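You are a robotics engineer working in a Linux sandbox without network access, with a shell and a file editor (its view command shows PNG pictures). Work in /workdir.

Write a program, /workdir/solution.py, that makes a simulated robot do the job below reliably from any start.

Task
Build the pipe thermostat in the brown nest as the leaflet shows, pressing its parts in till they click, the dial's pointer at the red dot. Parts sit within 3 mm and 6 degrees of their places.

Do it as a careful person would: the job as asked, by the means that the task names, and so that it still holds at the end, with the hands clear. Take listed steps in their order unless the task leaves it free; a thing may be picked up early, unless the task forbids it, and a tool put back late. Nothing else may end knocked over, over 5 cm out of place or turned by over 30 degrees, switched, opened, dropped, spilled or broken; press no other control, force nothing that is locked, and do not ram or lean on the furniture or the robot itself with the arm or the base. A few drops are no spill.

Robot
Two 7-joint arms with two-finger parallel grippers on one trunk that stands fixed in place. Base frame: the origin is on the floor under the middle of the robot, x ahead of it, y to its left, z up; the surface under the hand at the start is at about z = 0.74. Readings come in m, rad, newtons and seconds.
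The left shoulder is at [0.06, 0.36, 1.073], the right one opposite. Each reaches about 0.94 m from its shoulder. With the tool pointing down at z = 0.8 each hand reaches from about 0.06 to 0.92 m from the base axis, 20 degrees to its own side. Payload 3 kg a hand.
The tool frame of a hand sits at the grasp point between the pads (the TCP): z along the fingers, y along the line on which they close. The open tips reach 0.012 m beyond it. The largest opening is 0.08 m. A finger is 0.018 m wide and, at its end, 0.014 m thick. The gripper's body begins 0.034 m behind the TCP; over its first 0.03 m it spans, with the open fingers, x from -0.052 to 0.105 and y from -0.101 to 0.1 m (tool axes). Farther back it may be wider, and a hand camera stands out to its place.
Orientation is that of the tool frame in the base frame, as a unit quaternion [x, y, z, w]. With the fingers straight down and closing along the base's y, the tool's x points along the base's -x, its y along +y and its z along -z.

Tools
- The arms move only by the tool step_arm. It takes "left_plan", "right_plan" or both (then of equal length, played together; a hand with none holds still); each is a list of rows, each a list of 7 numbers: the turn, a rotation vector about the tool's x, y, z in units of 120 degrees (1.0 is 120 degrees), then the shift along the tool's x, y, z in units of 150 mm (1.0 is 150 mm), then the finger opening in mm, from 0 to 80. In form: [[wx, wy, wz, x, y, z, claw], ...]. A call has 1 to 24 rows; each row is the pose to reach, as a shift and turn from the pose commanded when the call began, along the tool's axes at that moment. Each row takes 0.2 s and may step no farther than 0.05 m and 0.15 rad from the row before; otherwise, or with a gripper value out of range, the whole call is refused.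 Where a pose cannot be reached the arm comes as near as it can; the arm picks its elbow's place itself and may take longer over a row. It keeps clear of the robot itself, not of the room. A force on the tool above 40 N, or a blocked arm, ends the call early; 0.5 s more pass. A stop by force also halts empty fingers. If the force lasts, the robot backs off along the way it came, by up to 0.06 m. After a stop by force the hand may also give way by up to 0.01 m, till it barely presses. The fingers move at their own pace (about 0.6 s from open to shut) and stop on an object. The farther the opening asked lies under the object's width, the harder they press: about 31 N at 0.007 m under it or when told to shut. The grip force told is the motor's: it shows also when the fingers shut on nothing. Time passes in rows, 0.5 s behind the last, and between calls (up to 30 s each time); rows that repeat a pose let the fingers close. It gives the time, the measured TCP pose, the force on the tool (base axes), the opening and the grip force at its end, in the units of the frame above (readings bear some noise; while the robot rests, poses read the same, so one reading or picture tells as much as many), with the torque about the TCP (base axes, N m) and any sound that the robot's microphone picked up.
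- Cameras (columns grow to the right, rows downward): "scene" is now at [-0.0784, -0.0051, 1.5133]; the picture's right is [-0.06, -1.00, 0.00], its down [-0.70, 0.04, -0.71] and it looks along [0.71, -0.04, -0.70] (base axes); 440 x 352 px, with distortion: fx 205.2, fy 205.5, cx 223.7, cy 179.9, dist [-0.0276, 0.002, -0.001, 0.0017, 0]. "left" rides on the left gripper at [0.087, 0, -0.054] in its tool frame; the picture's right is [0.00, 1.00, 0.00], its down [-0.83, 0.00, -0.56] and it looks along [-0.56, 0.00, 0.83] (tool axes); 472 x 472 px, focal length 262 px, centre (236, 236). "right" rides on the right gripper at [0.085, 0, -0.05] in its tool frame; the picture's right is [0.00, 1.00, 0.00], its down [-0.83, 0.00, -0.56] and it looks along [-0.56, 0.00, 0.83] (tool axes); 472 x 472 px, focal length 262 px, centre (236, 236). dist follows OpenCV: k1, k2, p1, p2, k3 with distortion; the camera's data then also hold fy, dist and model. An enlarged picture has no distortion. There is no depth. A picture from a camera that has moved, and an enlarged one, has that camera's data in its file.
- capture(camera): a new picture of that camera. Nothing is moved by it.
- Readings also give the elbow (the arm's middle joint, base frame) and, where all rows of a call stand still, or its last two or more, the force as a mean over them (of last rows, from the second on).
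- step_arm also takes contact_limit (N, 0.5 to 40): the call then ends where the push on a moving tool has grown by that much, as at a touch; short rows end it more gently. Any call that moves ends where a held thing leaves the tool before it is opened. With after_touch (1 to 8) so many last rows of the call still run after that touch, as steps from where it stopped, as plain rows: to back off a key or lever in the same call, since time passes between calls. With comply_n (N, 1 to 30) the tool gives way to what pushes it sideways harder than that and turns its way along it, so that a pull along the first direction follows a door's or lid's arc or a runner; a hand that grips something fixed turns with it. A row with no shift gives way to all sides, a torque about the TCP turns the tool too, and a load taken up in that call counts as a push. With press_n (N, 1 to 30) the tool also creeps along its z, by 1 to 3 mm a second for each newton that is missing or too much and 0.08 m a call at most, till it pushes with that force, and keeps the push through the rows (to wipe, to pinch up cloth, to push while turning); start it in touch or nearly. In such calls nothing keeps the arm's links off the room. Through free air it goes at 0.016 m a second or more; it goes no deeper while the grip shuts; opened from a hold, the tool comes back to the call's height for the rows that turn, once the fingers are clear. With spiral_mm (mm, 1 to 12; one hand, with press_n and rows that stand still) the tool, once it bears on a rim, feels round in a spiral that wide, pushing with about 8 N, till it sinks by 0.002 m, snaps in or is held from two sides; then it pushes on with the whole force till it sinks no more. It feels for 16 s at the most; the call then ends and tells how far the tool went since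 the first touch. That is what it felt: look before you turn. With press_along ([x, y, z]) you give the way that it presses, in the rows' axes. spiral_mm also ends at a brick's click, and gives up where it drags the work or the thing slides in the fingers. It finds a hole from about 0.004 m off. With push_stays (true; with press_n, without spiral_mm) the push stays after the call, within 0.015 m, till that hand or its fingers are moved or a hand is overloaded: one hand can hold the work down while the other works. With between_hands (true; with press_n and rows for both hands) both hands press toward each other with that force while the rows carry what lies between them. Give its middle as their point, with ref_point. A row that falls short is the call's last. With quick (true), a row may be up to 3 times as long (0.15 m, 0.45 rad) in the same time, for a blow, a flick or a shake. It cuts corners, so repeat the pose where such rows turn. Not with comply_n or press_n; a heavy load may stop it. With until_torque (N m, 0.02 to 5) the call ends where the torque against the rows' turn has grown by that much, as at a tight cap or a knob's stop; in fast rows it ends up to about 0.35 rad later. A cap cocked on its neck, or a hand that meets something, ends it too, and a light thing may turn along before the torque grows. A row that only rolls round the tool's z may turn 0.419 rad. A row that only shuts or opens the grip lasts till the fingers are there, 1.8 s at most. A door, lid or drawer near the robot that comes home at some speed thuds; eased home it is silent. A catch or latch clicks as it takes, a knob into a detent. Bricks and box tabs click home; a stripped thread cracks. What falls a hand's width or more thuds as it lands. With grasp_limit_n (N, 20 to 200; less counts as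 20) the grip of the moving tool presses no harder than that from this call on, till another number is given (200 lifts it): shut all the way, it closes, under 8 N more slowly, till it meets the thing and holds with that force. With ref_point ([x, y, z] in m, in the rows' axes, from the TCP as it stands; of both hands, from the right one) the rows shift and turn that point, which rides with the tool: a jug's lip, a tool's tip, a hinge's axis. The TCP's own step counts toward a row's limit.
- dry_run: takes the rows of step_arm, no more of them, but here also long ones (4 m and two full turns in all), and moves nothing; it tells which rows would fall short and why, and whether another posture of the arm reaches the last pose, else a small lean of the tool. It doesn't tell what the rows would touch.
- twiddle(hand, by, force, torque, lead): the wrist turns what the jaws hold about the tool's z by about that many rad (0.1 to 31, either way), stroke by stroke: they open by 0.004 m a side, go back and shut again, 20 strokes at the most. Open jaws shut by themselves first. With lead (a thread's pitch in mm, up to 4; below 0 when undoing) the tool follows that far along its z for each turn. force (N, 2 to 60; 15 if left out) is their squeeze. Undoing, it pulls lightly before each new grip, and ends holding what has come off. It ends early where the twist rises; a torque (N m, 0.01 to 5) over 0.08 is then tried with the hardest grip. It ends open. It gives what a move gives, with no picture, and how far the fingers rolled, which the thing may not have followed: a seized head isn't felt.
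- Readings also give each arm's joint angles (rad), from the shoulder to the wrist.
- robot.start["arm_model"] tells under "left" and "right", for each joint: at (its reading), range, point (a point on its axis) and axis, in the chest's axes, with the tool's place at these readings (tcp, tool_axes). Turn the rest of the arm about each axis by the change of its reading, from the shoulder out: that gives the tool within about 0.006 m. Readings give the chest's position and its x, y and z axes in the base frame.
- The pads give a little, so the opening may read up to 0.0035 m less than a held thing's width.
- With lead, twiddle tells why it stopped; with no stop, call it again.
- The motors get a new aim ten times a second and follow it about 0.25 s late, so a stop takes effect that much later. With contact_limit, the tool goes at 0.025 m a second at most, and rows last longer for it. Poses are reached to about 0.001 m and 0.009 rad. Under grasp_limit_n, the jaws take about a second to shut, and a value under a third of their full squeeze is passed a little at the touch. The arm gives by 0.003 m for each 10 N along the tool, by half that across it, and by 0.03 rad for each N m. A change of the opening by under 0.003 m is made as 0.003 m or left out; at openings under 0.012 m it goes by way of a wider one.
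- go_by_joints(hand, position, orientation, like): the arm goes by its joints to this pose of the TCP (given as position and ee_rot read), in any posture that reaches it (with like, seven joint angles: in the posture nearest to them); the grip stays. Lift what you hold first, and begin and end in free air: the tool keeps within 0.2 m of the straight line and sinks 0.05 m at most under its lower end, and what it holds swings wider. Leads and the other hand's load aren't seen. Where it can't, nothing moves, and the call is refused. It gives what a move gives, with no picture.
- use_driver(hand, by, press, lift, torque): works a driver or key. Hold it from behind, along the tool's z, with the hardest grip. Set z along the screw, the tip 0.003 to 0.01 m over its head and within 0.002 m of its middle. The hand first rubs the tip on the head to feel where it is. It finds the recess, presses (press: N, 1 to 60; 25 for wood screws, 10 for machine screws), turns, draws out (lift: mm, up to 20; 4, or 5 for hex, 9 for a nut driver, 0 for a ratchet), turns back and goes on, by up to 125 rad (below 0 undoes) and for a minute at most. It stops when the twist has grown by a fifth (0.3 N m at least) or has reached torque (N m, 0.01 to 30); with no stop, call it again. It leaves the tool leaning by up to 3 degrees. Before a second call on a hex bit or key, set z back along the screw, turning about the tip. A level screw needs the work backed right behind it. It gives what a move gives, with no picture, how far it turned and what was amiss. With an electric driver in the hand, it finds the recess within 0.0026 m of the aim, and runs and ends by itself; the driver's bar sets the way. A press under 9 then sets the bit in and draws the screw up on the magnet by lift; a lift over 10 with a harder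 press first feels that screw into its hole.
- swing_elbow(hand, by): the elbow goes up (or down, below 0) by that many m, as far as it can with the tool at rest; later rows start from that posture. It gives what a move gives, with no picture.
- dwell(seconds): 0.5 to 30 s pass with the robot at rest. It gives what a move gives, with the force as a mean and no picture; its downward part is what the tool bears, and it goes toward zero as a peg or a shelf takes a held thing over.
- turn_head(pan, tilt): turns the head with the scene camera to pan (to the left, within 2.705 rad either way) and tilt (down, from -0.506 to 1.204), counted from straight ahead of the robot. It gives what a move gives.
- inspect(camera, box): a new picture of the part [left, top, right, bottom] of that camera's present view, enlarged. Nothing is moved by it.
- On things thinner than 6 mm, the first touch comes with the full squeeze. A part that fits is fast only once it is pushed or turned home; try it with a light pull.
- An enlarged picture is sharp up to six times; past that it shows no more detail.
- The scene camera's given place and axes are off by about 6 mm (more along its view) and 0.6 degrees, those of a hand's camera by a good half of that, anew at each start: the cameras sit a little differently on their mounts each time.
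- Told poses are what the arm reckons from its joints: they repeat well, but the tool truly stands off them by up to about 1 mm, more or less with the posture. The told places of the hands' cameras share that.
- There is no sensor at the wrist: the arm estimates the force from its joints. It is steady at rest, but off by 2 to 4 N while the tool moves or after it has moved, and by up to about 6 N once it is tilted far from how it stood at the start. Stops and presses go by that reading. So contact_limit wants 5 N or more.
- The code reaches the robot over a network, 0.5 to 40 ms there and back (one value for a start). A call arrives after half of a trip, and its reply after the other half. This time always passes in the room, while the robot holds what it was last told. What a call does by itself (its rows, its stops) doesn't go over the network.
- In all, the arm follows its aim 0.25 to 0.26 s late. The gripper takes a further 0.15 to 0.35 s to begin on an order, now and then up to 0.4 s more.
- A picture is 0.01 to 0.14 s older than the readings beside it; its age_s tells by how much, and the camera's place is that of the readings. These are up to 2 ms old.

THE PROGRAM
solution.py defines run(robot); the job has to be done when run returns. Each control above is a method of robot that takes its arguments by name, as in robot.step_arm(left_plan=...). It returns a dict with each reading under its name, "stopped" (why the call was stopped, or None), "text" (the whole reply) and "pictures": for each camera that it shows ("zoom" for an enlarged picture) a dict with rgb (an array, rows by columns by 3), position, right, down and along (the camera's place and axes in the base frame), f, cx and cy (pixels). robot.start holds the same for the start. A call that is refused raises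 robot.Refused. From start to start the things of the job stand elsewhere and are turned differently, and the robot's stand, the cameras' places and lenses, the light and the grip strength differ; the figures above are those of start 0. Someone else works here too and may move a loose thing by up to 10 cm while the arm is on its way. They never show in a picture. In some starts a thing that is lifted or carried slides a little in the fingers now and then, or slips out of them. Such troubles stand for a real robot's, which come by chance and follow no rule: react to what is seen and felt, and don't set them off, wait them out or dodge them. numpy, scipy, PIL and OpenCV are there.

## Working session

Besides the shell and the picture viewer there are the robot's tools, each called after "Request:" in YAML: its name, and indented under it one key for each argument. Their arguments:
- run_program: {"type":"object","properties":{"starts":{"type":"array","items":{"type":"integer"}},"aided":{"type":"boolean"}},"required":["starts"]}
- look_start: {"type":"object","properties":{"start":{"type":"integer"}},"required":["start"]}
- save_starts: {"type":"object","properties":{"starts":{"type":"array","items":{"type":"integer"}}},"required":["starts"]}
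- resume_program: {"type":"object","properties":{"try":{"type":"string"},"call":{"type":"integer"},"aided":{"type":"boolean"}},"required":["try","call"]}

Start 0 reads:
time: 0.0
left_position: [0.6145, 0.1841, 1.0074]
left_ee_rot: [0.0, 1.0, 0.0, 0.0]
left_ft_force: [0.0, 0.0, 0.0]
left_torque: [0.0, 0.0, 0.0]
left_gripper_width: 0.08
left_finger_force: 0.1
left_joint angles: [0.202, 0.166, 0.108, 2.028, -0.023, 0.949, 0.321]
left_elbow: [0.189, 0.3239, 1.371]
right_position: [0.647, -0.2578, 0.9971]
right_ee_rot: [0.001, 1.0, 0.0, 0.001]
right_ft_force: [0.0, 0.0, 0.0]
right_torque: [0.0, 0.0, 0.0]
right_gripper_width: 0.08
right_finger_force: 0.1
right_joint angles: [0.089, 0.218, 0.087, 1.984, -0.024, 0.939, 0.19]
right_elbow: [0.207, -0.3399, 1.3639]
chest position: [0.0001, 0.0, 1.0729]
chest axes: [[1.0, -0.0004, 0.0], [0.0004, 1.0, 0.0], [0.0, 0.0, 1.0]]
head pan, tilt: [-0.059, 0.78]
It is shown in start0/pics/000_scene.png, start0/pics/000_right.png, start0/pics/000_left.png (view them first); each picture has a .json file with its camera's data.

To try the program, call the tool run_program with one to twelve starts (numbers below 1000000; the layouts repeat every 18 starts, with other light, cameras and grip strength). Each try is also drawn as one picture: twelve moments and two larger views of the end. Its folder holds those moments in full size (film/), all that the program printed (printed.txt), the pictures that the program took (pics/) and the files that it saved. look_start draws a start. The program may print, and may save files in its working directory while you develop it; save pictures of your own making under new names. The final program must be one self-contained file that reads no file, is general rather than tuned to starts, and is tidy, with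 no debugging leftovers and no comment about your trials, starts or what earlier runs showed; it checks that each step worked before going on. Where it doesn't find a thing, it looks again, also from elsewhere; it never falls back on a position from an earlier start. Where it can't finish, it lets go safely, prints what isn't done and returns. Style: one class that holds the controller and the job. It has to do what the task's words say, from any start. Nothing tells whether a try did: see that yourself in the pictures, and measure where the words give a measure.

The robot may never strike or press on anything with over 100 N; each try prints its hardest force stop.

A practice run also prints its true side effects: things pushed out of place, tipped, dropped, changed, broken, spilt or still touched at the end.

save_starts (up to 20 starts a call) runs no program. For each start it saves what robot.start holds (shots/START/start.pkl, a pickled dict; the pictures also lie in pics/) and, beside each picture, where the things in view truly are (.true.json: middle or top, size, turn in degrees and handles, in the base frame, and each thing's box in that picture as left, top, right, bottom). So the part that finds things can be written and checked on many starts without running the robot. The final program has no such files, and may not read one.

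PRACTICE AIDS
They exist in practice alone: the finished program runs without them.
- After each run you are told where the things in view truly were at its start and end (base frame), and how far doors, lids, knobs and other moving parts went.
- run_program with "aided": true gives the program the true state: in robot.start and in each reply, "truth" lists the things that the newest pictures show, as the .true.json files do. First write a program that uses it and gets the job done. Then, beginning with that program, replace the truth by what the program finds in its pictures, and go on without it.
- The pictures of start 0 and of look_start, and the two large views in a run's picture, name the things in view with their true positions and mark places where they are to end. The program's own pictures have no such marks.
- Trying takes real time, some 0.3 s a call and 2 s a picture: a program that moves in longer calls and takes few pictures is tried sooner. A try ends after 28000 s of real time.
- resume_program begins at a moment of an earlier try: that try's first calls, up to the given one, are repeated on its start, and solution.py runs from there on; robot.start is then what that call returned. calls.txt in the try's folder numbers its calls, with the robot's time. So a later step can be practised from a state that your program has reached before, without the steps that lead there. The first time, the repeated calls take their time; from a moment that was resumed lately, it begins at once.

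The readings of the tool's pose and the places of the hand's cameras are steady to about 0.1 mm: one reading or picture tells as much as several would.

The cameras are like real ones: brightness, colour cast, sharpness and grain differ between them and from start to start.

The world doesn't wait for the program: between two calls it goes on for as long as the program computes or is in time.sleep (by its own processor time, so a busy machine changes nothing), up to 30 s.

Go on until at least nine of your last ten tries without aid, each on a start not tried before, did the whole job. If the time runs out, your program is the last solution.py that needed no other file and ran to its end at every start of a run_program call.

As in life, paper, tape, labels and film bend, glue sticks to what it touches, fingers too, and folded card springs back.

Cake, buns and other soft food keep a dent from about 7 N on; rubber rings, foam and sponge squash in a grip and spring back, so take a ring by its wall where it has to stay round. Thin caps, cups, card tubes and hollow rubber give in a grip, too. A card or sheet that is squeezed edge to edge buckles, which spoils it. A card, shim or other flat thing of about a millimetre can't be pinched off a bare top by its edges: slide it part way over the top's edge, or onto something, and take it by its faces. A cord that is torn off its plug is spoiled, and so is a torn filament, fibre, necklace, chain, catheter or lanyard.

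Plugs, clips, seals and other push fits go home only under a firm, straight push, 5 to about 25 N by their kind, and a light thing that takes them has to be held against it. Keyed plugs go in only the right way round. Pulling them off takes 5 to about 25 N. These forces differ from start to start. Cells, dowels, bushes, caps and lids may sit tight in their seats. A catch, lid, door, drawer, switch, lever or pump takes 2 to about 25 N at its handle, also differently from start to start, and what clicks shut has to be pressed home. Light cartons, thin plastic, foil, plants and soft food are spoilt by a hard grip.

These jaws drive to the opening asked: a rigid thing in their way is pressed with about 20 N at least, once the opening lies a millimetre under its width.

```bash
cd /workdir; ls -laR . | head -50; cat start0/pics/*.json; nproc; free -g; python3 -c "import cv2, scipy, numpy; print(cv2.__version__, scipy.__version__, numpy.__version__)"
```

```text
.:
total 16
drwxr-xr-x  4 agent agent 4096 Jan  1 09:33 .
drwxr-xr-x 22 root  root  4096 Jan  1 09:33 ..
drwxr-xr-x  2 agent agent 4096 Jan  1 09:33 pics
drwxr-xr-x  3 agent agent 4096 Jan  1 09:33 start0

./pics:
total 8
drwxr-xr-x 2 agent agent 4096 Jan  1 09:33 .
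drwxr-xr-x 4 agent agent 4096 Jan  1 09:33 ..

./start0:
total 12
drwxr-xr-x 3 agent agent 4096 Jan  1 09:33 .
drwxr-xr-x 4 agent agent 4096 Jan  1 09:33 ..
drwxr-xr-x 2 agent agent 4096 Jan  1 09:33 pics

./start0/pics:
total 796
drwxr-xr-x 2 agent agent   4096 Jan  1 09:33 .
drwxr-xr-x 3 agent agent   4096 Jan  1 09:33 ..
-rw-r--r-- 1 agent agent    196 Jan  1  1970 000_left.json
-rw-r--r-- 1 agent agent 327979 Jan  1  1970 000_left.png
-rw-r--r-- 1 agent agent    198 Jan  1  1970 000_right.json
-rw-r--r-- 1 agent agent 252696 Jan  1  1970 000_right.png
-rw-r--r-- 1 agent agent    275 Jan  1  1970 000_scene.json
-rw-r--r-- 1 agent agent 205783 Jan  1  1970 000_scene.png
{"position": [0.5282, 0.184, 1.0607], "right": [0.0009, 1.0, -0.0001], "down": [0.8266, -0.0007, 0.5628], "along": [0.5628, -0.0005, -0.8266], "f": 262.1, "cx": 236.0, "cy": 236.0, "age_s": 0.033}{"position": [0.5629, -0.2568, 1.0474], "right": [0.0015, 1.0, -0.0009], "down": [0.8255, -0.0007, 0.5645], "along": [0.5645, -0.0016, -0.8255], "f": 262.1, "cx": 236.0, "cy": 236.0, "age_s": 0.031}{"position": [-0.0784, -0.0051, 1.5133], "right": [-0.06, -0.9982, 0.0], "down": [-0.7026, 0.0423, -0.7103], "along": [0.709, -0.0426, -0.7039], "f": 205.2, "cx": 223.7, "cy": 179.9, "fy": 205.5, "dist": [-0.0276, 0.002, -0.001, 0.0017, 0], "model": "radial", "age_s": 0.052}2
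               total        used        free      shared  buff/cache   available
Mem:               3           0           3           0           0           3
Swap:              0           0           0
4.12.0 1.16.1 2.3.5
```

View /workdir/start0/pics/000_scene.png

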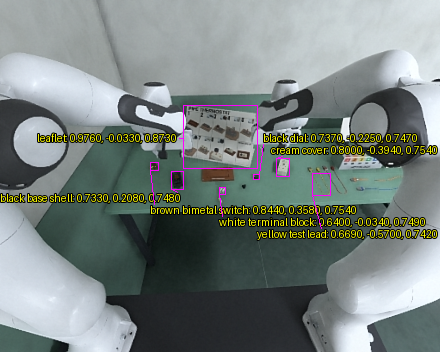

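View /workdir/start0/pics/000_right.png

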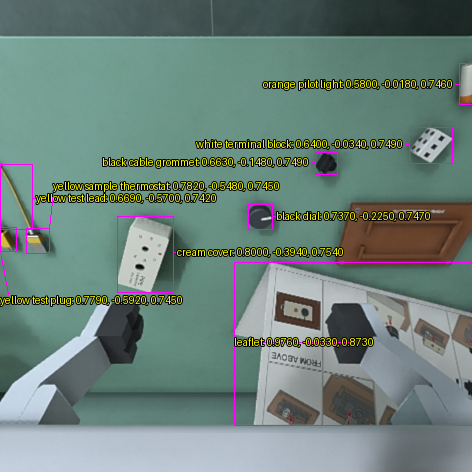

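View /workdir/start0/pics/000_left.png

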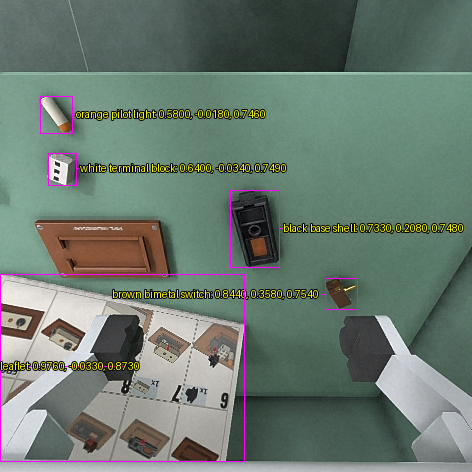

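Request:
save_starts:
  starts: [0,1,2,3,4,5,6,7,8,9,10,11,12,13,14,15,16,17]

```text
shots/0: start.pkl, pics/000_scene.true.json, pics/000_right.true.json, pics/000_left.true.json
shots/1: start.pkl, pics/000_scene.true.json, pics/000_right.true.json, pics/000_left.true.json
shots/2: start.pkl, pics/000_scene.true.json, pics/000_right.true.json, pics/000_left.true.json
shots/3: start.pkl, pics/000_scene.true.json, pics/000_right.true.json, pics/000_left.true.json
shots/4: start.pkl, pics/000_scene.true.json, pics/000_right.true.json, pics/000_left.true.json
shots/5: start.pkl, pics/000_scene.true.json, pics/000_right.true.json, pics/000_left.true.json
shots/6: start.pkl, pics/000_scene.true.json, pics/000_right.true.json, pics/000_left.true.json
shots/7: start.pkl, pics/000_scene.true.json, pics/000_right.true.json, pics/000_left.true.json
shots/8: start.pkl, pics/000_scene.true.json, pics/000_right.true.json, pics/000_left.true.json
shots/9: start.pkl, pics/000_scene.true.json, pics/000_right.true.json, pics/000_left.true.json
shots/10: start.pkl, pics/000_scene.true.json, pics/000_right.true.json, pics/000_left.true.json
shots/11: start.pkl, pics/000_scene.true.json, pics/000_right.true.json, pics/000_left.true.json
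shots/12: start.pkl, pics/000_scene.true.json, pics/000_right.true.json, pics/000_left.true.json
shots/13: start.pkl, pics/000_scene.true.json, pics/000_right.true.json, pics/000_left.true.json
shots/14: start.pkl, pics/000_scene.true.json, pics/000_right.true.json, pics/000_left.true.json
shots/15: start.pkl, pics/000_scene.true.json, pics/000_right.true.json, pics/000_left.true.json
shots/16: start.pkl, pics/000_scene.true.json, pics/000_right.true.json, pics/000_left.true.json
shots/17: start.pkl, pics/000_scene.true.json, pics/000_right.true.json, pics/000_left.true.json
```

Request:
look_start:
  start: 1

```text
time: 0.0
left_position: [0.457, 0.2356, 1.037]
left_ee_rot: [0.0, 1.0, 0.0, 0.0]
left_ft_force: [0.0, 0.0, 0.0]
left_torque: [0.0, 0.0, 0.0]
left_gripper_width: 0.0799
left_finger_force: 0.1
left_joint angles: [0.148, -0.363, 0.15, 2.543, 0.065, 0.958, 0.251]
left_elbow: [0.0231, 0.353, 1.3969]
right_position: [0.567, -0.128, 1.0803]
right_ee_rot: [0.0, 1.0, 0.0, 0.0]
right_ft_force: [0.0, 0.0, 0.0]
right_torque: [0.0, 0.0, 0.0]
right_gripper_width: 0.0799
right_finger_force: 0.0
right_joint angles: [0.358, 0.023, 0.072, 2.016, -0.002, 1.103, 0.431]
right_elbow: [0.1419, -0.3231, 1.3868]
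chest position: [-0.0001, -0.0001, 1.0729]
chest axes: [[1.0, -0.0004, 0.0], [0.0004, 1.0, 0.0], [0.0, 0.0, 1.0]]
head pan, tilt: [0.019, 0.764]
pictures: runs/002_start1/pics/000_scene.png, runs/002_start1/pics/000_right.png, runs/002_start1/pics/000_left.png
```

```bash
cd /workdir; for f in shots/0/pics/*.true.json; do echo $f; cat $f; echo; done; python3 -c "
import pickle
d=pickle.load(open('shots/0/start.pkl','rb'))
for k,v in d.items():
    if k!='pictures': print(k,':',v)
print({k:{a:(b if a!='rgb' else b.shape) for a,b in v.items()} for k,v in d['pictures'].items()})
"
```

```text
shots/0/pics/000_left.true.json
{"time_s": 0.0, "things": [{"name": "black base shell", "centre": [0.733, 0.208, 0.748], "size": [0.122, 0.052, 0.016], "yaw": -167.0, "tilt": 0, "foot_top_z": [0.74, 0.756], "box": [230, 190, 279, 267]}, {"name": "brown bimetal switch", "centre": [0.844, 0.358, 0.754], "size": [0.044, 0.028, 0.042], "yaw": -146.0, "tilt": 90, "foot_top_z": [0.74, 0.768], "box": [325, 278, 357, 309]}, {"name": "white terminal block", "centre": [0.64, -0.034, 0.749], "size": [0.018, 0.03, 0.022], "yaw": -127.0, "tilt": 90, "foot_top_z": [0.74, 0.758], "box": [48, 153, 76, 185]}, {"name": "orange pilot light", "centre": [0.58, -0.018, 0.746], "size": [0.012, 0.012, 0.037], "yaw": -158.0, "tilt": 90, "foot_top_z": [0.74, 0.752], "box": [40, 96, 72, 133]}, {"name": "black cable grommet", "centre": [0.663, -0.148, 0.749], "size": [0.019, 0.02, 0.019], "yaw": 65.0, "tilt": 0, "foot_top_z": [0.74, 0.759]}, {"name": "cream cover", "centre": [0.8, -0.394, 0.754], "size": [0.112, 0.052, 0.028], "yaw": -23.0, "tilt": 0, "foot_top_z": [0.74, 0.768]}, {"name": "black dial", "centre": [0.737, -0.225, 0.747], "size": [0.032, 0.031, 0.015], "yaw": 12.0, "tilt": 0, "foot_top_z": [0.74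, 0.755]}, {"name": "yellow test lead", "centre": [0.669, -0.57, 0.742], "corners": [[0.595, -0.585, 0.741], [0.757, -0.592, 0.745], [0.759, -0.548, 0.745], [0.593, -0.556, 0.741]], "top_z": 0.745}, {"name": "yellow sample thermostat", "centre": [0.782, -0.548, 0.745], "size": [0.018, 0.01, 0.034], "yaw": -90.0, "tilt": 90, "foot_top_z": [0.74, 0.75]}, {"name": "leaflet", "centre": [0.976, -0.033, 0.873], "size": [0.42, 0.193, 0.265], "yaw": -108.0, "tilt": 0, "foot_top_z": [0.74, 1.005], "box": [0, 274, 244, 461]}, {"name": "yellow test plug", "centre": [0.779, -0.592, 0.745], "size": [0.013, 0.011, 0.034], "yaw": -90.0, "tilt": 90, "foot_top_z": [0.74, 0.751]}]}
shots/0/pics/000_right.true.json
{"time_s": 0.0, "things": [{"name": "black base shell", "centre": [0.733, 0.208, 0.748], "size": [0.122, 0.052, 0.016], "yaw": -167.0, "tilt": 0, "foot_top_z": [0.74, 0.756]}, {"name": "brown bimetal switch", "centre": [0.844, 0.358, 0.754], "size": [0.044, 0.028, 0.042], "yaw": -146.0, "tilt": 90, "foot_top_z": [0.74, 0.768]}, {"name": "white terminal block", "centre": [0.64, -0.034, 0.749], "size": [0.018, 0.03, 0.022], "yaw": -127.0, "tilt": 90, "foot_top_z": [0.74, 0.758], "box": [409, 127, 452, 163]}, {"name": "orange pilot light", "centre": [0.58, -0.018, 0.746], "size": [0.012, 0.012, 0.037], "yaw": -158.0, "tilt": 90, "foot_top_z": [0.74, 0.752], "box": [459, 63, 472, 104]}, {"name": "black cable grommet", "centre": [0.663, -0.148, 0.749], "size": [0.019, 0.02, 0.019], "yaw": 65.0, "tilt": 0, "foot_top_z": [0.74, 0.759], "box": [315, 152, 337, 174]}, {"name": "cream cover", "centre": [0.8, -0.394, 0.754], "size": [0.112, 0.052, 0.028], "yaw": -23.0, "tilt": 0, "foot_top_z": [0.74, 0.768], "box": [117, 216, 173, 292]}, {"name": "black dial", "centre": [0.737, -0.225, 0.747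], "size": [0.032, 0.031, 0.015], "yaw": 12.0, "tilt": 0, "foot_top_z": [0.74, 0.755], "box": [248, 204, 272, 229]}, {"name": "yellow test lead", "centre": [0.669, -0.57, 0.742], "corners": [[0.595, -0.585, 0.741], [0.757, -0.592, 0.745], [0.759, -0.548, 0.745], [0.593, -0.556, 0.741]], "top_z": 0.745, "box": [0, 164, 32, 229]}, {"name": "yellow sample thermostat", "centre": [0.782, -0.548, 0.745], "size": [0.018, 0.01, 0.034], "yaw": -90.0, "tilt": 90, "foot_top_z": [0.74, 0.75], "box": [26, 228, 49, 253]}, {"name": "leaflet", "centre": [0.976, -0.033, 0.873], "size": [0.42, 0.193, 0.265], "yaw": -108.0, "tilt": 0, "foot_top_z": [0.74, 1.005], "box": [234, 262, 472, 425]}, {"name": "yellow test plug", "centre": [0.779, -0.592, 0.745], "size": [0.013, 0.011, 0.034], "yaw": -90.0, "tilt": 90, "foot_top_z": [0.74, 0.751], "box": [0, 227, 16, 251]}]}
shots/0/pics/000_scene.true.json
{"time_s": 0.0, "things": [{"name": "black base shell", "centre": [0.733, 0.208, 0.748], "size": [0.122, 0.052, 0.016], "yaw": -167.0, "tilt": 0, "foot_top_z": [0.74, 0.756], "box": [171, 171, 183, 189]}, {"name": "brown bimetal switch", "centre": [0.844, 0.358, 0.754], "size": [0.044, 0.028, 0.042], "yaw": -146.0, "tilt": 90, "foot_top_z": [0.74, 0.768], "box": [150, 162, 158, 170]}, {"name": "white terminal block", "centre": [0.64, -0.034, 0.749], "size": [0.018, 0.03, 0.022], "yaw": -127.0, "tilt": 90, "foot_top_z": [0.74, 0.758], "box": [219, 187, 225, 194]}, {"name": "orange pilot light", "centre": [0.58, -0.018, 0.746], "size": [0.012, 0.012, 0.037], "yaw": -158.0, "tilt": 90, "foot_top_z": [0.74, 0.752]}, {"name": "black cable grommet", "centre": [0.663, -0.148, 0.749], "size": [0.019, 0.02, 0.019], "yaw": 65.0, "tilt": 0, "foot_top_z": [0.74, 0.759]}, {"name": "cream cover", "centre": [0.8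, -0.394, 0.754], "size": [0.112, 0.052, 0.028], "yaw": -23.0, "tilt": 0, "foot_top_z": [0.74, 0.768], "box": [276, 158, 289, 176]}, {"name": "black dial", "centre": [0.737, -0.225, 0.747], "size": [0.032, 0.031, 0.015], "yaw": 12.0, "tilt": 0, "foot_top_z": [0.74, 0.755], "box": [253, 174, 259, 179]}, {"name": "yellow test lead", "centre": [0.669, -0.57, 0.742], "corners": [[0.595, -0.585, 0.741], [0.757, -0.592, 0.745], [0.759, -0.548, 0.745], [0.593, -0.556, 0.741]], "top_z": 0.745, "box": [312, 173, 330, 195]}, {"name": "yellow sample thermostat", "centre": [0.782, -0.548, 0.745], "size": [0.018, 0.01, 0.034], "yaw": -90.0, "tilt": 90, "foot_top_z": [0.74, 0.75]}, {"name": "leaflet", "centre": [0.976, -0.033, 0.873], "size": [0.42, 0.193, 0.265], "yaw": -108.0, "tilt": 0, "foot_top_z": [0.74, 1.005], "box": [183, 105, 257, 168]}, {"name": "yellow test plug", "centre": [0.779, -0.592, 0.745], "size": [0.013, 0.011, 0.034], "yaw": -90.0, "tilt": 90, "foot_top_z": [0.74, 0.751]}]}
stopped : None
text : time: 0.0
left_position: [0.6145, 0.1841, 1.0074]
left_ee_rot: [0.0, 1.0, 0.0, 0.0]
left_ft_force: [0.0, 0.0, 0.0]
left_torque: [0.0, 0.0, 0.0]
left_gripper_width: 0.08
left_finger_force: 0.1
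left_joint angles: [0.202, 0.166, 0.108, 2.028, -0.023, 0.949, 0.321]
left_elbow: [0.189, 0.3239, 1.371]
right_position: [0.647, -0.2578, 0.9971]
right_ee_rot: [0.001, 1.0, 0.0, 0.001]
right_ft_force: [0.0, 0.0, 0.0]
right_torque: [0.0, 0.0, 0.0]
right_gripper_width: 0.08
right_finger_force: 0.1
right_joint angles: [0.089, 0.218, 0.087, 1.984, -0.024, 0.939, 0.19]
right_elbow: [0.207, -0.3399, 1.3639]
chest position: [0.0001, 0.0, 1.0729]
chest axes: [[1.0, -0.0004, 0.0], [0.0004, 1.0, 0.0], [0.0, 0.0, 1.0]]
head pan, tilt: [-0.059, 0.78]
time : 0.0
left_position : [0.6145, 0.1841, 1.0074]
left_ee_rot : [0.0, 1.0, 0.0, 0.0]
left_ft_force : [0.0, 0.0, 0.0]
left_torque : [0.0, 0.0, 0.0]
left_gripper_width : 0.08
left_finger_force : 0.1
left_joint angles : [0.202, 0.166, 0.108, 2.028, -0.023, 0.949, 0.321]
left_elbow : [0.189, 0.3239, 1.371]
right_position : [0.647, -0.2578, 0.9971]
right_ee_rot : [0.001, 1.0, 0.0, 0.001]
right_ft_force : [0.0, 0.0, 0.0]
right_torque : [0.0, 0.0, 0.0]
right_gripper_width : 0.08
right_finger_force : 0.1
right_joint angles : [0.089, 0.218, 0.087, 1.984, -0.024, 0.939, 0.19]
right_elbow : [0.207, -0.3399, 1.3639]
chest position : [0.0001, 0.0, 1.0729]
chest axes : [[1.0, -0.0004, 0.0], [0.0004, 1.0, 0.0], [0.0, 0.0, 1.0]]
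head pan, tilt : [-0.059, 0.78]
arm_model : {'left': {'at': [0.20211, 0.16616, 0.10856, 2.02737, -0.02199, 0.94911, 0.32184], 'range': [[-2.86234, 2.86234], [-1.72788, 1.72788], [-2.86234, 2.86234], [0.10472, 3.03687], [-2.86234, 2.86234], [-0.57596, 3.12414], [-3.64774, 2.07694]], 'point': [[0.06, 0.36, 0.0], [0.06, 0.36, 0.0], [0.1112, 0.3495, 0.3116], [0.1886, 0.3245, 0.2981], [0.5309, 0.2123, 0.1415], [0.5309, 0.2123, 0.1415], [0.6144, 0.1844, 0.0345]], 'axis': [[0.0, 0.0, -1.0], [0.2007, 0.9797, 0.0], [-0.162, 0.0332, -0.9862], [0.3042, 0.9525, -0.0179], [-0.7712, 0.2572, 0.5823], [0.3164, 0.9486, 0.0], [-0.0001, 0.0, 1.0]], 'slides': [False, False, False, False, False, False, False], 'tcp': [0.6144, 0.1844, -0.0655], 'tool_axes': [[-1.0, 0.0001, -0.0001], [0.0001, 1.0, 0.0], [0.0001, 0.0, -1.0]]}, 'right': {'at': [0.08936, 0.21817, 0.08779, 1.98409, -0.02478, 0.93829, 0.19042], 'range': [[-2.86234, 2.86234], [-1.72788, 1.72788], [-2.86234, 2.86234], [0.10472, 3.03687], [-2.86234, 2.86234], [-0.57596, 3.12414], [-3.64774, 2.07694]], 'point': [[0.06, -0.36, 0.0], [0.06, -0.36, 0.0], [0.1281, -0.3539, 0.3085], [0.2074, -0.3395, 0.2907], [0.5601, -0.2741, 0.131], [0.5601, -0.2741, 0.131], [0.6468, -0.2575, 0.0241]], 'axis': [[0.0, 0.0, 1.0], [-0.0893, 0.996, 0.0], [0.2155, 0.0193, 0.9763], [-0.1741, 0.9845, 0.019], [0.7934, 0.1517, -0.5895], [-0.1885, 0.9821, -0.0011], [0.0021, -0.0007, -1.0]], 'slides': [False, False, False, False, False, False, False], 'tcp': [0.647, -0.2576, -0.0759], 'tool_axes': [[-1.0, 0.0008, -0.0021], [0.0008, 1.0, -0.0007], [0.0021, -0.0007, -1.0]]}}
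{'scene': {'position': array([-0.0784, -0.0051,  1.5133]), 'right': array([-0.06  , -0.9982,  0.    ]), 'down': array([-0.7026,  0.0423, -0.7103]), 'along': array([ 0.709 , -0.0426, -0.7039]), 'f': 205.2, 'cx': 223.7, 'cy': 179.9, 'fy': 205.5, 'dist': array([-0.0276,  0.002 , -0.001 ,  0.0017,  0.    ]), 'model': 'radial', 'age_s': 0.052, 'rgb': (352, 440, 3)}, 'right': {'position': array([ 0.5629, -0.2568,  1.0474]), 'right': array([ 1.5e-03,  1.0e+00, -9.0e-04]), 'down': array([ 8.255e-01, -7.000e-04,  5.645e-01]), 'along': array([ 0.5645, -0.0016, -0.8255]), 'f': 262.1, 'cx': 236.0, 'cy': 236.0, 'age_s': 0.031, 'rgb': (472, 472, 3)}, 'left': {'position': array([0.5282, 0.184 , 1.0607]), 'right': array([ 9.e-04,  1.e+00, -1.e-04]), 'down': array([ 8.266e-01, -7.000e-04,  5.628e-01]), 'along': array([ 5.628e-01, -5.000e-04, -8.266e-01]), 'f': 262.1, 'cx': 236.0, 'cy': 236.0, 'age_s': 0.033, 'rgb': (472, 472, 3)}}
```

View /workdir/runs/002_start1/pics/000_scene.png

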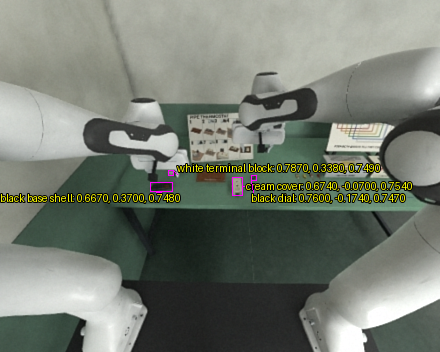

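```bash
cd /workdir; python3 -c "
import json,glob
for s in range(18):
    T={}
    for c in ['scene','left','right']:
        for t in json.load(open(f'shots/{s}/pics/000_{c}.true.json'))['things']:
            T[t['name']]=t
    print('--- start',s)
    for n,t in T.items():
        print('  %-28s'%n, t.get('centre'), t.get('size'), t.get('yaw'), t.get('tilt'), t.get('foot_top_z'), {k:v for k,v in t.items() if k not in ('name','centre','size','yaw','tilt','foot_top_z','box','corners','top_z')} or '')
"
```

```text
--- start 0
  black base shell             [0.733, 0.208, 0.748] [0.122, 0.052, 0.016] -167.0 0 [0.74, 0.756] 
  brown bimetal switch         [0.844, 0.358, 0.754] [0.044, 0.028, 0.042] -146.0 90 [0.74, 0.768] 
  white terminal block         [0.64, -0.034, 0.749] [0.018, 0.03, 0.022] -127.0 90 [0.74, 0.758] 
  orange pilot light           [0.58, -0.018, 0.746] [0.012, 0.012, 0.037] -158.0 90 [0.74, 0.752] 
  black cable grommet          [0.663, -0.148, 0.749] [0.019, 0.02, 0.019] 65.0 0 [0.74, 0.759] 
  cream cover                  [0.8, -0.394, 0.754] [0.112, 0.052, 0.028] -23.0 0 [0.74, 0.768] 
  black dial                   [0.737, -0.225, 0.747] [0.032, 0.031, 0.015] 12.0 0 [0.74, 0.755] 
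  yellow test lead             [0.669, -0.57, 0.742] None None None None 
  yellow sample thermostat     [0.782, -0.548, 0.745] [0.018, 0.01, 0.034] -90.0 90 [0.74, 0.75] 
  leaflet                      [0.976, -0.033, 0.873] [0.42, 0.193, 0.265] -108.0 0 [0.74, 1.005] 
  yellow test plug             [0.779, -0.592, 0.745] [0.013, 0.011, 0.034] -90.0 90 [0.74, 0.751] 
--- start 1
  black base shell             [0.667, 0.37, 0.748] [0.122, 0.052, 0.016] 100.0 0 [0.74, 0.756] 
  brown bimetal switch         [0.81, 0.266, 0.754] [0.044, 0.028, 0.042] -72.0 90 [0.74, 0.768] 
  white terminal block         [0.787, 0.338, 0.749] [0.018, 0.03, 0.022] 10.0 90 [0.74, 0.758] 
  orange pilot light           [0.867, 0.047, 0.746] [0.012, 0.012, 0.037] -70.0 90 [0.74, 0.752] 
  black cable grommet          [0.677, -0.321, 0.749] [0.019, 0.02, 0.019] -80.0 0 [0.74, 0.759] 
  cream cover                  [0.674, -0.07, 0.754] [0.112, 0.052, 0.028] -179.0 0 [0.74, 0.768] 
  black dial                   [0.76, -0.174, 0.747] [0.032, 0.031, 0.015] 57.0 0 [0.74, 0.755] 
--- start 2
  black base shell             [0.777, 0.259, 0.748] [0.122, 0.052, 0.016] -163.0 0 [0.74, 0.756] 
  brown bimetal switch         [0.879, 0.352, 0.754] [0.044, 0.028, 0.042] 118.0 90 [0.74, 0.768] 
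  white terminal block         [0.632, 0.16, 0.749] [0.018, 0.03, 0.022] -31.0 90 [0.74, 0.758] 
  orange pilot light           [0.605, 0.068, 0.746] [0.012, 0.012, 0.037] -95.0 90 [0.74, 0.752] 
  black cable grommet          [0.756, -0.064, 0.749] [0.019, 0.02, 0.019] -82.0 0 [0.74, 0.759] 
  cream cover                  [0.724, -0.167, 0.754] [0.112, 0.052, 0.028] 143.0 0 [0.74, 0.768] 
  black dial                   [0.862, -0.291, 0.747] [0.032, 0.031, 0.015] -26.0 0 [0.74, 0.755] 
  yellow test lead             [0.669, -0.47, 0.742] None None None None 
--- start 3
  black base shell             [0.789, 0.346, 0.748] [0.122, 0.052, 0.016] 42.0 0 [0.74, 0.756] 
  brown bimetal switch         [0.617, 0.105, 0.754] [0.044, 0.028, 0.042] 163.0 90 [0.74, 0.768] 
  white terminal block         [0.726, 0.254, 0.749] [0.018, 0.03, 0.022] -180.0 90 [0.74, 0.758] 
  orange pilot light           [0.766, -0.242, 0.746] [0.012, 0.012, 0.037] -157.0 90 [0.74, 0.752] 
  black cable grommet          [0.827, -0.164, 0.749] [0.019, 0.02, 0.019] 136.0 0 [0.74, 0.759] 
  cream cover                  [0.689, -0.166, 0.754] [0.112, 0.052, 0.028] 23.0 0 [0.74, 0.768] 
  black dial                   [0.823, -0.324, 0.747] [0.032, 0.031, 0.015] -38.0 0 [0.74, 0.755] 
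--- start 4
  black base shell             [0.671, 0.143, 0.748] [0.122, 0.052, 0.016] -21.0 0 [0.74, 0.756] 
  brown bimetal switch         [0.848, 0.094, 0.754] [0.044, 0.028, 0.042] -89.0 90 [0.74, 0.768] 
  white terminal block         [0.783, 0.132, 0.749] [0.018, 0.03, 0.022] -107.0 90 [0.74, 0.758] 
  orange pilot light           [0.814, -0.235, 0.746] [0.012, 0.012, 0.037] -39.0 90 [0.74, 0.752] 
  black cable grommet          [0.754, -0.367, 0.749] [0.019, 0.02, 0.019] 122.0 0 [0.74, 0.759] 
  cream cover                  [0.632, -0.092, 0.754] [0.112, 0.052, 0.028] -12.0 0 [0.74, 0.768] 
  black dial                   [0.74, -0.298, 0.747] [0.032, 0.031, 0.015] -98.0 0 [0.74, 0.755] 
  yellow test lead             [0.669, -0.57, 0.742] None None None None 
  yellow sample thermostat     [0.782, -0.548, 0.745] [0.018, 0.01, 0.034] -90.0 90 [0.74, 0.75] 
  yellow test plug             [0.779, -0.592, 0.745] [0.013, 0.011, 0.034] -90.0 90 [0.74, 0.751] 
  red test lead                [0.673, -0.66, 0.742] None None None None 
  red sample thermostat        [0.79, -0.638, 0.745] [0.018, 0.01, 0.034] -90.0 90 [0.74, 0.75] 
--- start 5
  black base shell             [0.823, 0.324, 0.748] [0.122, 0.052, 0.016] 38.0 0 [0.74, 0.756] 
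  brown bimetal switch         [0.678, 0.078, 0.754] [0.044, 0.028, 0.042] 178.0 90 [0.74, 0.768] 
  white terminal block         [0.83, 0.23, 0.749] [0.018, 0.03, 0.022] -61.0 90 [0.74, 0.758] 
  orange pilot light           [0.829, -0.082, 0.746] [0.012, 0.012, 0.037] 119.0 90 [0.74, 0.752] 
  black cable grommet          [0.79, -0.028, 0.749] [0.019, 0.02, 0.019] 17.0 0 [0.74, 0.759] 
  cream cover                  [0.716, -0.116, 0.754] [0.112, 0.052, 0.028] -170.0 0 [0.74, 0.768] 
  black dial                   [0.687, -0.22, 0.747] [0.032, 0.031, 0.015] -127.0 0 [0.74, 0.755] 
  yellow test lead             [0.669, -0.47, 0.742] None None None None 
--- start 6
  black base shell             [0.626, 0.28, 0.748] [0.122, 0.052, 0.016] 127.0 0 [0.74, 0.756] 
  brown bimetal switch         [0.803, 0.362, 0.754] [0.044, 0.028, 0.042] 120.0 90 [0.74, 0.768] 
  white terminal block         [0.749, 0.24, 0.749] [0.018, 0.03, 0.022] 89.0 90 [0.74, 0.758] 
  orange pilot light           [0.783, -0.245, 0.746] [0.012, 0.012, 0.037] 79.0 90 [0.74, 0.752] 
  black cable grommet          [0.872, -0.013, 0.749] [0.019, 0.02, 0.019] 43.0 0 [0.74, 0.759] 
  cream cover                  [0.649, 0.105, 0.754] [0.112, 0.052, 0.028] -111.0 0 [0.74, 0.768] 
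  black dial                   [0.715, -0.144, 0.747] [0.032, 0.031, 0.015] -128.0 0 [0.74, 0.755] 
  yellow test lead             [0.669, -0.47, 0.742] None None None None 
  yellow sample thermostat     [0.782, -0.448, 0.745] [0.018, 0.01, 0.034] -90.0 90 [0.74, 0.75] 
  yellow test plug             [0.78, -0.492, 0.745] [0.013, 0.011, 0.034] -90.0 90 [0.74, 0.751] 
--- start 7
  black base shell             [0.814, 0.192, 0.748] [0.122, 0.052, 0.016] 60.0 0 [0.74, 0.756] 
  brown bimetal switch         [0.848, 0.049, 0.754] [0.044, 0.028, 0.042] 112.0 90 [0.74, 0.768] 
  white terminal block         [0.678, 0.189, 0.749] [0.018, 0.03, 0.022] -123.0 90 [0.74, 0.758] 
  orange pilot light           [0.68, -0.075, 0.746] [0.012, 0.012, 0.037] 122.0 90 [0.74, 0.752] 
  black cable grommet          [0.69, -0.007, 0.749] [0.019, 0.02, 0.019] 151.0 0 [0.74, 0.759] 
  cream cover                  [0.819, -0.381, 0.754] [0.112, 0.052, 0.028] 155.0 0 [0.74, 0.768] 
  black dial                   [0.69, -0.17, 0.747] [0.032, 0.031, 0.015] -26.0 0 [0.74, 0.755] 
--- start 8
  black base shell             [0.752, 0.2, 0.748] [0.122, 0.052, 0.016] -82.0 0 [0.74, 0.756] 
  brown bimetal switch         [0.754, 0.378, 0.754] [0.044, 0.028, 0.042] 179.0 90 [0.74, 0.768] 
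  white terminal block         [0.847, 0.119, 0.749] [0.018, 0.03, 0.022] 157.0 90 [0.74, 0.758] 
  orange pilot light           [0.763, -0.248, 0.746] [0.012, 0.012, 0.037] -115.0 90 [0.74, 0.752] 
  black cable grommet          [0.674, -0.054, 0.749] [0.019, 0.02, 0.019] 118.0 0 [0.74, 0.759] 
  cream cover                  [0.652, -0.202, 0.754] [0.112, 0.052, 0.028] -59.0 0 [0.74, 0.768] 
  black dial                   [0.783, -0.344, 0.747] [0.032, 0.031, 0.015] 19.0 0 [0.74, 0.755] 
--- start 9
  black base shell             [0.648, 0.289, 0.748] [0.122, 0.052, 0.016] 157.0 0 [0.74, 0.756] 
  brown bimetal switch         [0.868, 0.253, 0.754] [0.044, 0.028, 0.042] -71.0 90 [0.74, 0.768] 
  white terminal block         [0.879, 0.128, 0.749] [0.018, 0.03, 0.022] -21.0 90 [0.74, 0.758] 
  orange pilot light           [0.626, 0.178, 0.746] [0.012, 0.012, 0.037] -111.0 90 [0.74, 0.752] 
  black cable grommet          [0.733, 0.012, 0.749] [0.019, 0.02, 0.019] 145.0 0 [0.74, 0.759] 
  cream cover                  [0.76, -0.053, 0.754] [0.112, 0.052, 0.028] -169.0 0 [0.74, 0.768] 
  black dial                   [0.658, -0.179, 0.747] [0.032, 0.031, 0.015] 96.0 0 [0.74, 0.755] 
  yellow test lead             [0.669, -0.37, 0.742] None None None None 
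  yellow sample thermostat     [0.782, -0.348, 0.745] [0.018, 0.01, 0.034] -90.0 90 [0.74, 0.75] 
  yellow test plug             [0.78, -0.392, 0.745] [0.013, 0.011, 0.034] -90.0 90 [0.74, 0.751] 
  red test lead                [0.673, -0.46, 0.742] None None None None 
  red sample thermostat        [0.79, -0.438, 0.745] [0.018, 0.01, 0.034] -90.0 90 [0.74, 0.75] 
--- start 10
  black base shell             [0.674, 0.238, 0.748] [0.122, 0.052, 0.016] 97.0 0 [0.74, 0.756] 
  brown bimetal switch         [0.804, 0.224, 0.754] [0.044, 0.028, 0.042] 44.0 90 [0.74, 0.768] 
  white terminal block         [0.704, 0.394, 0.749] [0.018, 0.03, 0.022] 152.0 90 [0.74, 0.758] 
  orange pilot light           [0.72, -0.127, 0.746] [0.012, 0.012, 0.037] -100.0 90 [0.74, 0.752] 
  black cable grommet          [0.624, -0.161, 0.749] [0.019, 0.02, 0.019] 104.0 0 [0.74, 0.759] 
  cream cover                  [0.622, 0.068, 0.754] [0.112, 0.052, 0.028] 158.0 0 [0.74, 0.768] 
  black dial                   [0.681, -0.209, 0.747] [0.032, 0.031, 0.015] -133.0 0 [0.74, 0.755] 
--- start 11
  black base shell             [0.766, 0.183, 0.748] [0.122, 0.052, 0.016] 37.0 0 [0.74, 0.756] 
  brown bimetal switch         [0.676, -0.141, 0.754] [0.044, 0.028, 0.042] 175.0 90 [0.74, 0.768] 
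  white terminal block         [0.662, 0.066, 0.749] [0.018, 0.03, 0.022] -107.0 90 [0.74, 0.758] 
  orange pilot light           [0.776, -0.277, 0.746] [0.012, 0.012, 0.037] 147.0 90 [0.74, 0.752] 
  black cable grommet          [0.829, -0.175, 0.749] [0.019, 0.02, 0.019] -145.0 0 [0.74, 0.759] 
  cream cover                  [0.782, -0.372, 0.754] [0.112, 0.052, 0.028] -96.0 0 [0.74, 0.768] 
  black dial                   [0.669, -0.216, 0.747] [0.032, 0.031, 0.015] 140.0 0 [0.74, 0.755] 
  yellow test lead             [0.669, -0.57, 0.742] None None None None 
--- start 12
  black base shell             [0.703, 0.175, 0.748] [0.122, 0.052, 0.016] 85.0 0 [0.74, 0.756] 
  brown bimetal switch         [0.819, 0.123, 0.754] [0.044, 0.028, 0.042] 150.0 90 [0.74, 0.768] 
  white terminal block         [0.823, 0.204, 0.749] [0.018, 0.03, 0.022] 9.0 90 [0.74, 0.758] 
  orange pilot light           [0.859, -0.213, 0.746] [0.012, 0.012, 0.037] 157.0 90 [0.74, 0.752] 
  black cable grommet          [0.785, -0.282, 0.749] [0.019, 0.02, 0.019] 122.0 0 [0.74, 0.759] 
  cream cover                  [0.673, -0.338, 0.754] [0.112, 0.052, 0.028] 169.0 0 [0.74, 0.768] 
  black dial                   [0.841, -0.344, 0.747] [0.032, 0.031, 0.015] 125.0 0 [0.74, 0.755] 
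  yellow test lead             [0.669, -0.57, 0.742] None None None None 
  yellow sample thermostat     [0.782, -0.548, 0.745] [0.018, 0.01, 0.034] -90.0 90 [0.74, 0.75] 
--- start 13
  black base shell             [0.76, 0.213, 0.748] [0.122, 0.052, 0.016] 139.0 0 [0.74, 0.756] 
  brown bimetal switch         [0.83, -0.148, 0.754] [0.044, 0.028, 0.042] 172.0 90 [0.74, 0.768] 
  white terminal block         [0.786, 0.356, 0.749] [0.018, 0.03, 0.022] 157.0 90 [0.74, 0.758] 
  black cable grommet          [0.668, -0.013, 0.749] [0.019, 0.02, 0.019] -85.0 0 [0.74, 0.759] 
  cream cover                  [0.753, -0.256, 0.754] [0.112, 0.052, 0.028] 76.0 0 [0.74, 0.768] 
  black dial                   [0.604, -0.234, 0.747] [0.032, 0.031, 0.015] 95.0 0 [0.74, 0.755] 
  yellow test lead             [0.669, -0.57, 0.742] None None None None 
  red test lead                [0.673, -0.66, 0.742] None None None None 
--- start 14
  black base shell             [0.615, 0.048, 0.748] [0.122, 0.052, 0.016] 84.0 0 [0.74, 0.756] 
  brown bimetal switch         [0.748, 0.368, 0.754] [0.044, 0.028, 0.042] -90.0 90 [0.74, 0.768] 
  white terminal block         [0.625, 0.162, 0.749] [0.018, 0.03, 0.022] -12.0 90 [0.74, 0.758] 
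  orange pilot light           [0.729, 0.182, 0.746] [0.012, 0.012, 0.037] 112.0 90 [0.74, 0.752] 
  black cable grommet          [0.769, -0.128, 0.749] [0.019, 0.02, 0.019] 5.0 0 [0.74, 0.759] 
  cream cover                  [0.681, -0.146, 0.754] [0.112, 0.052, 0.028] 24.0 0 [0.74, 0.768] 
  black dial                   [0.711, -0.307, 0.747] [0.032, 0.031, 0.015] -112.0 0 [0.74, 0.755] 
  yellow test lead             [0.669, -0.52, 0.742] None None None None 
--- start 15
  black base shell             [0.793, 0.368, 0.748] [0.122, 0.052, 0.016] -164.0 0 [0.74, 0.756] 
  brown bimetal switch         [0.799, 0.239, 0.754] [0.044, 0.028, 0.042] 83.0 90 [0.74, 0.768] 
  white terminal block         [0.709, 0.26, 0.749] [0.018, 0.03, 0.022] 33.0 90 [0.74, 0.758] 
  orange pilot light           [0.864, -0.18, 0.746] [0.012, 0.012, 0.037] -84.0 90 [0.74, 0.752] 
  black cable grommet          [0.761, -0.21, 0.749] [0.019, 0.02, 0.019] -37.0 0 [0.74, 0.759] 
  cream cover                  [0.663, -0.103, 0.754] [0.112, 0.052, 0.028] 125.0 0 [0.74, 0.768] 
  black dial                   [0.822, -0.122, 0.747] [0.032, 0.031, 0.015] 45.0 0 [0.74, 0.755] 
--- start 16
  black base shell             [0.848, 0.357, 0.748] [0.122, 0.052, 0.016] -113.0 0 [0.74, 0.756] 
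  brown bimetal switch         [0.67, 0.159, 0.754] [0.044, 0.028, 0.042] 52.0 90 [0.74, 0.768] 
  white terminal block         [0.722, 0.34, 0.749] [0.018, 0.03, 0.022] -99.0 90 [0.74, 0.758] 
  orange pilot light           [0.842, 0.241, 0.746] [0.012, 0.012, 0.037] 58.0 90 [0.74, 0.752] 
  black cable grommet          [0.71, -0.02, 0.749] [0.019, 0.02, 0.019] 40.0 0 [0.74, 0.759] 
  cream cover                  [0.795, -0.177, 0.754] [0.112, 0.052, 0.028] 7.0 0 [0.74, 0.768] 
  black dial                   [0.838, -0.314, 0.747] [0.032, 0.031, 0.015] -106.0 0 [0.74, 0.755] 
--- start 17
  black base shell             [0.805, 0.206, 0.748] [0.122, 0.052, 0.016] -163.0 0 [0.74, 0.756] 
  brown bimetal switch         [0.616, 0.162, 0.754] [0.044, 0.028, 0.042] -98.0 90 [0.74, 0.768] 
  white terminal block         [0.77, 0.339, 0.749] [0.018, 0.03, 0.022] -35.0 90 [0.74, 0.758] 
  orange pilot light           [0.845, -0.095, 0.746] [0.012, 0.012, 0.037] 11.0 90 [0.74, 0.752] 
  black cable grommet          [0.835, -0.14, 0.749] [0.019, 0.02, 0.019] 175.0 0 [0.74, 0.759] 
  cream cover                  [0.654, -0.212, 0.754] [0.112, 0.052, 0.028] 163.0 0 [0.74, 0.768] 
  black dial                   [0.82, -0.391, 0.747] [0.032, 0.031, 0.015] -117.0 0 [0.74, 0.755] 
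  yellow test lead             [0.669, -0.57, 0.742] None None None None 
  yellow sample thermostat     [0.782, -0.548, 0.745] [0.018, 0.01, 0.034] -90.0 90 [0.74, 0.75] 
```

```bash
cd /workdir; mkdir -p view; python3 -c "
from PIL import Image
W=Image.new('RGB',(440*3,352*3))
for k in range(9):
    W.paste(Image.open(f'shots/{k}/pics/000_scene.png'),((k%3)*440,(k//3)*352))
W.save('view/scenes0.png')
"
```

```text
(no output)
```

View /workdir/view/scenes0.png

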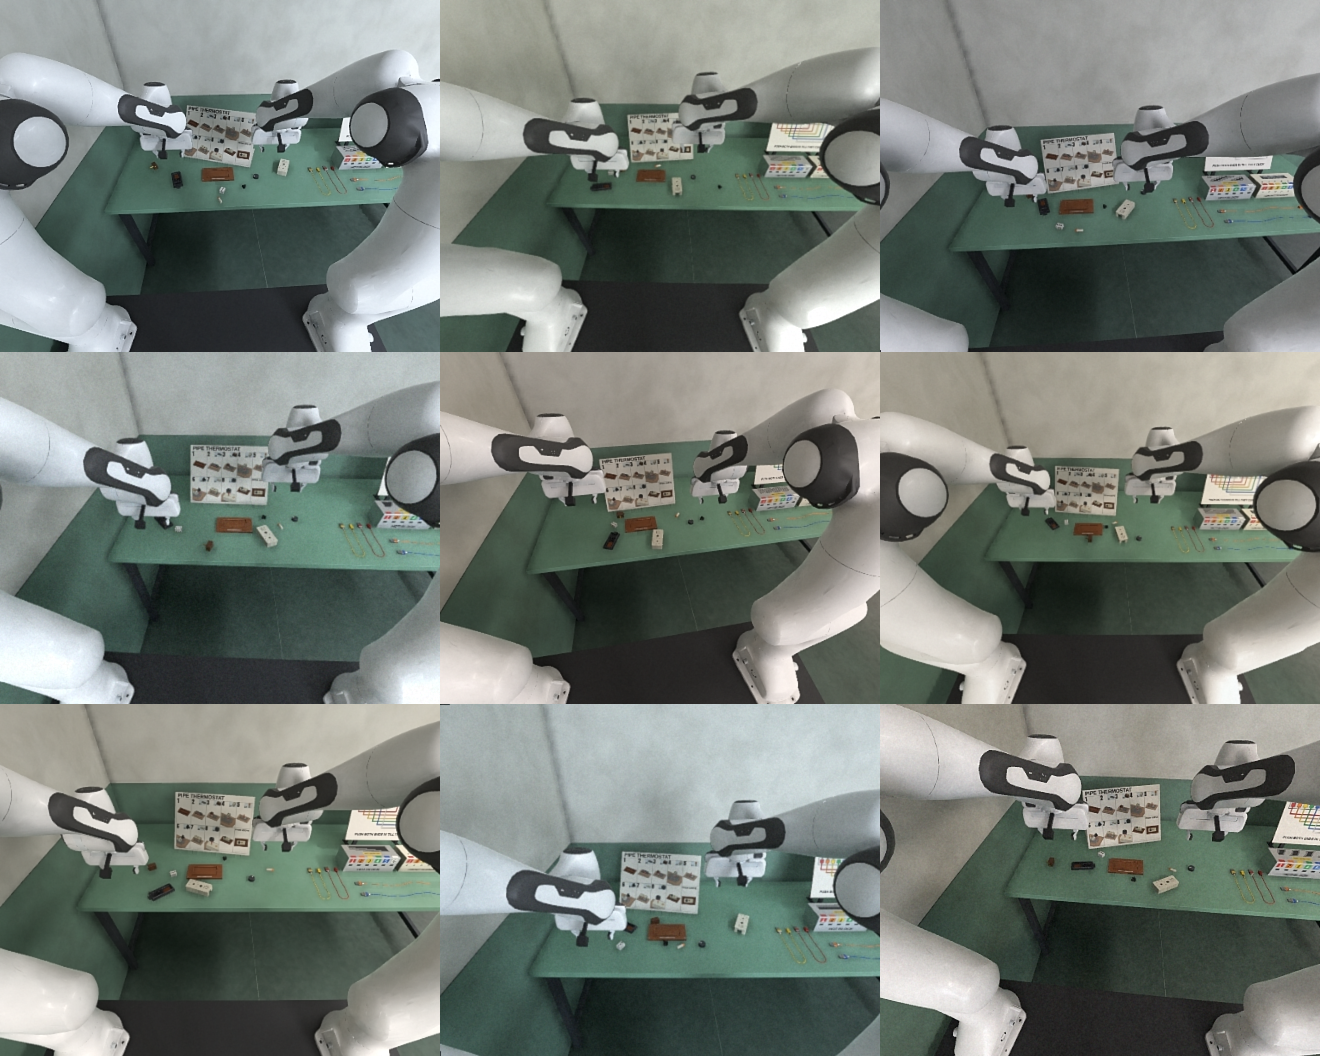

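```bash
cd /workdir; cat > lib0.py <<'EOF'
import time, pickle
import numpy as np
from scipy.spatial.transform import Rotation as Rot
from PIL import Image

def down(yaw):
    """tool pointing down; yaw 0: tool x = -base x"""
    return Rot.from_euler('z', yaw).as_matrix() @ np.diag([-1., 1, -1])

class R:
    def __init__(s, robot):
        s.r = robot; s.last = robot.start
        s.cmd = {h: s.pose(h) for h in ('left', 'right')}
        s.claw = {h: 1000*robot.start[h+'_gripper_width'] for h in ('left','right')}
        s.n = 0
    def pose(s, h):
        return np.array(s.last[h+'_position'], float), Rot.from_quat(s.last[h+'_ee_rot']).as_matrix()
    def move(s, h, p, Rm=None, claw=None, step=0.04, ang=0.14, hold=0, **kw):
        p = np.array(p, float)
        if claw is not None: s.claw[h] = claw
        while True:
            p0, R0 = s.cmd[h]
            if Rm is None: Rm = R0
            w = Rot.from_matrix(R0.T @ Rm).as_rotvec(); d = R0.T @ (p - p0)
            n = max(1, int(np.ceil(max(np.linalg.norm(w)/ang, np.linalg.norm(d)/step))))
            m = min(n, 24-hold)
            rows = [list(w*k/n/np.radians(120)) + list(d*k/n/0.15) + [min(80,s.claw[h])] for k in range(1, m+1)]
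            rows += [rows[-1]]*hold
            t=time.time()
            s.last = s.r.step_arm(**{h+'_plan': [[float(x) for x in r] for r in rows]}, **kw)
            if s.last['stopped']:
                print('STOP', s.last['stopped']); s.cmd[h] = s.pose(h); return s.last
            s.cmd[h] = (p0 + R0 @ d*m/n, R0 @ Rot.from_rotvec(w*m/n).as_matrix())
            if m == n: break
        pm, Rr = s.pose(h)
        e = np.linalg.norm(pm-p); a = np.linalg.norm(Rot.from_matrix(Rr.T@Rm).as_rotvec())
        if e > 0.003 or a > 0.03:
            print('short', h, e, a, s.last['text']); s.cmd[h] = s.pose(h)
        return s.last
    def save(s, name, pic, reply=None):
        d = dict(pic); d['read'] = {k: v for k, v in (reply or s.last).items() if k not in ('pictures',)}
        pickle.dump(d, open(name+'.pkl', 'wb')); Image.fromarray(pic['rgb']).save(name+'.png')
    def cap(s, cam, name):
        r = s.r.capture(camera=cam); s.save(name, r['pictures'][cam], r); return r['pictures'][cam]
    def zoom(s, cam, box, name):
        r = s.r.inspect(camera=cam, box=[int(b) for b in box]); s.save(name, r['pictures']['zoom'], r); return r['pictures']['zoom']
def proj(pic, P):
    d = np.array(P) - pic['position']
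    z = d @ pic['along']
    return np.stack([pic['cx'] + pic['f']*(d @ pic['right'])/z, pic['cy'] + pic['f']*(d @ pic['down'])/z], -1)
EOF
cat lib0.py > solution.py; cat >> solution.py <<'EOF'
def run(robot):
    s = R(robot)
    r = robot.inspect(camera='scene', box=[180,100,262,172]); print(r['text']); print({k:(v if k!='rgb' else v.shape) for k,v in r['pictures']['zoom'].items()})
    s.save('z_scene', r['pictures']['zoom'])
    t=time.time()
    r = s.move('left', [0.55,0.3,1.05]); print(time.time()-t, r.keys(), r['text'], list(r.get('pictures',{}).keys()))
    # right hand looks at the leaflet
    Rm = Rot.from_euler('z', np.radians(-18)).as_matrix() @ Rot.from_euler('y', np.radians(-5)).as_matrix() @ down(0)
    s.move('right', [0.72,0.05,1.05], Rm)
    pic = s.cap('right', 'leaf0')
    Rm = Rot.from_euler('z', np.radians(-18)).as_matrix() @ Rot.from_euler('y', np.radians(-35)).as_matrix() @ down(0)
    s.move('right', [0.76,0.04,1.05], Rm)
    pic = s.cap('right', 'leaf1')
    for i in range(3):
        for j in range(3):
            s.zoom('right', [50+i*120, 20+j*110, 50+i*120+130, 20+j*110+130], f'leaf1_{i}{j}')
EOF
```

```text
(no output)
```

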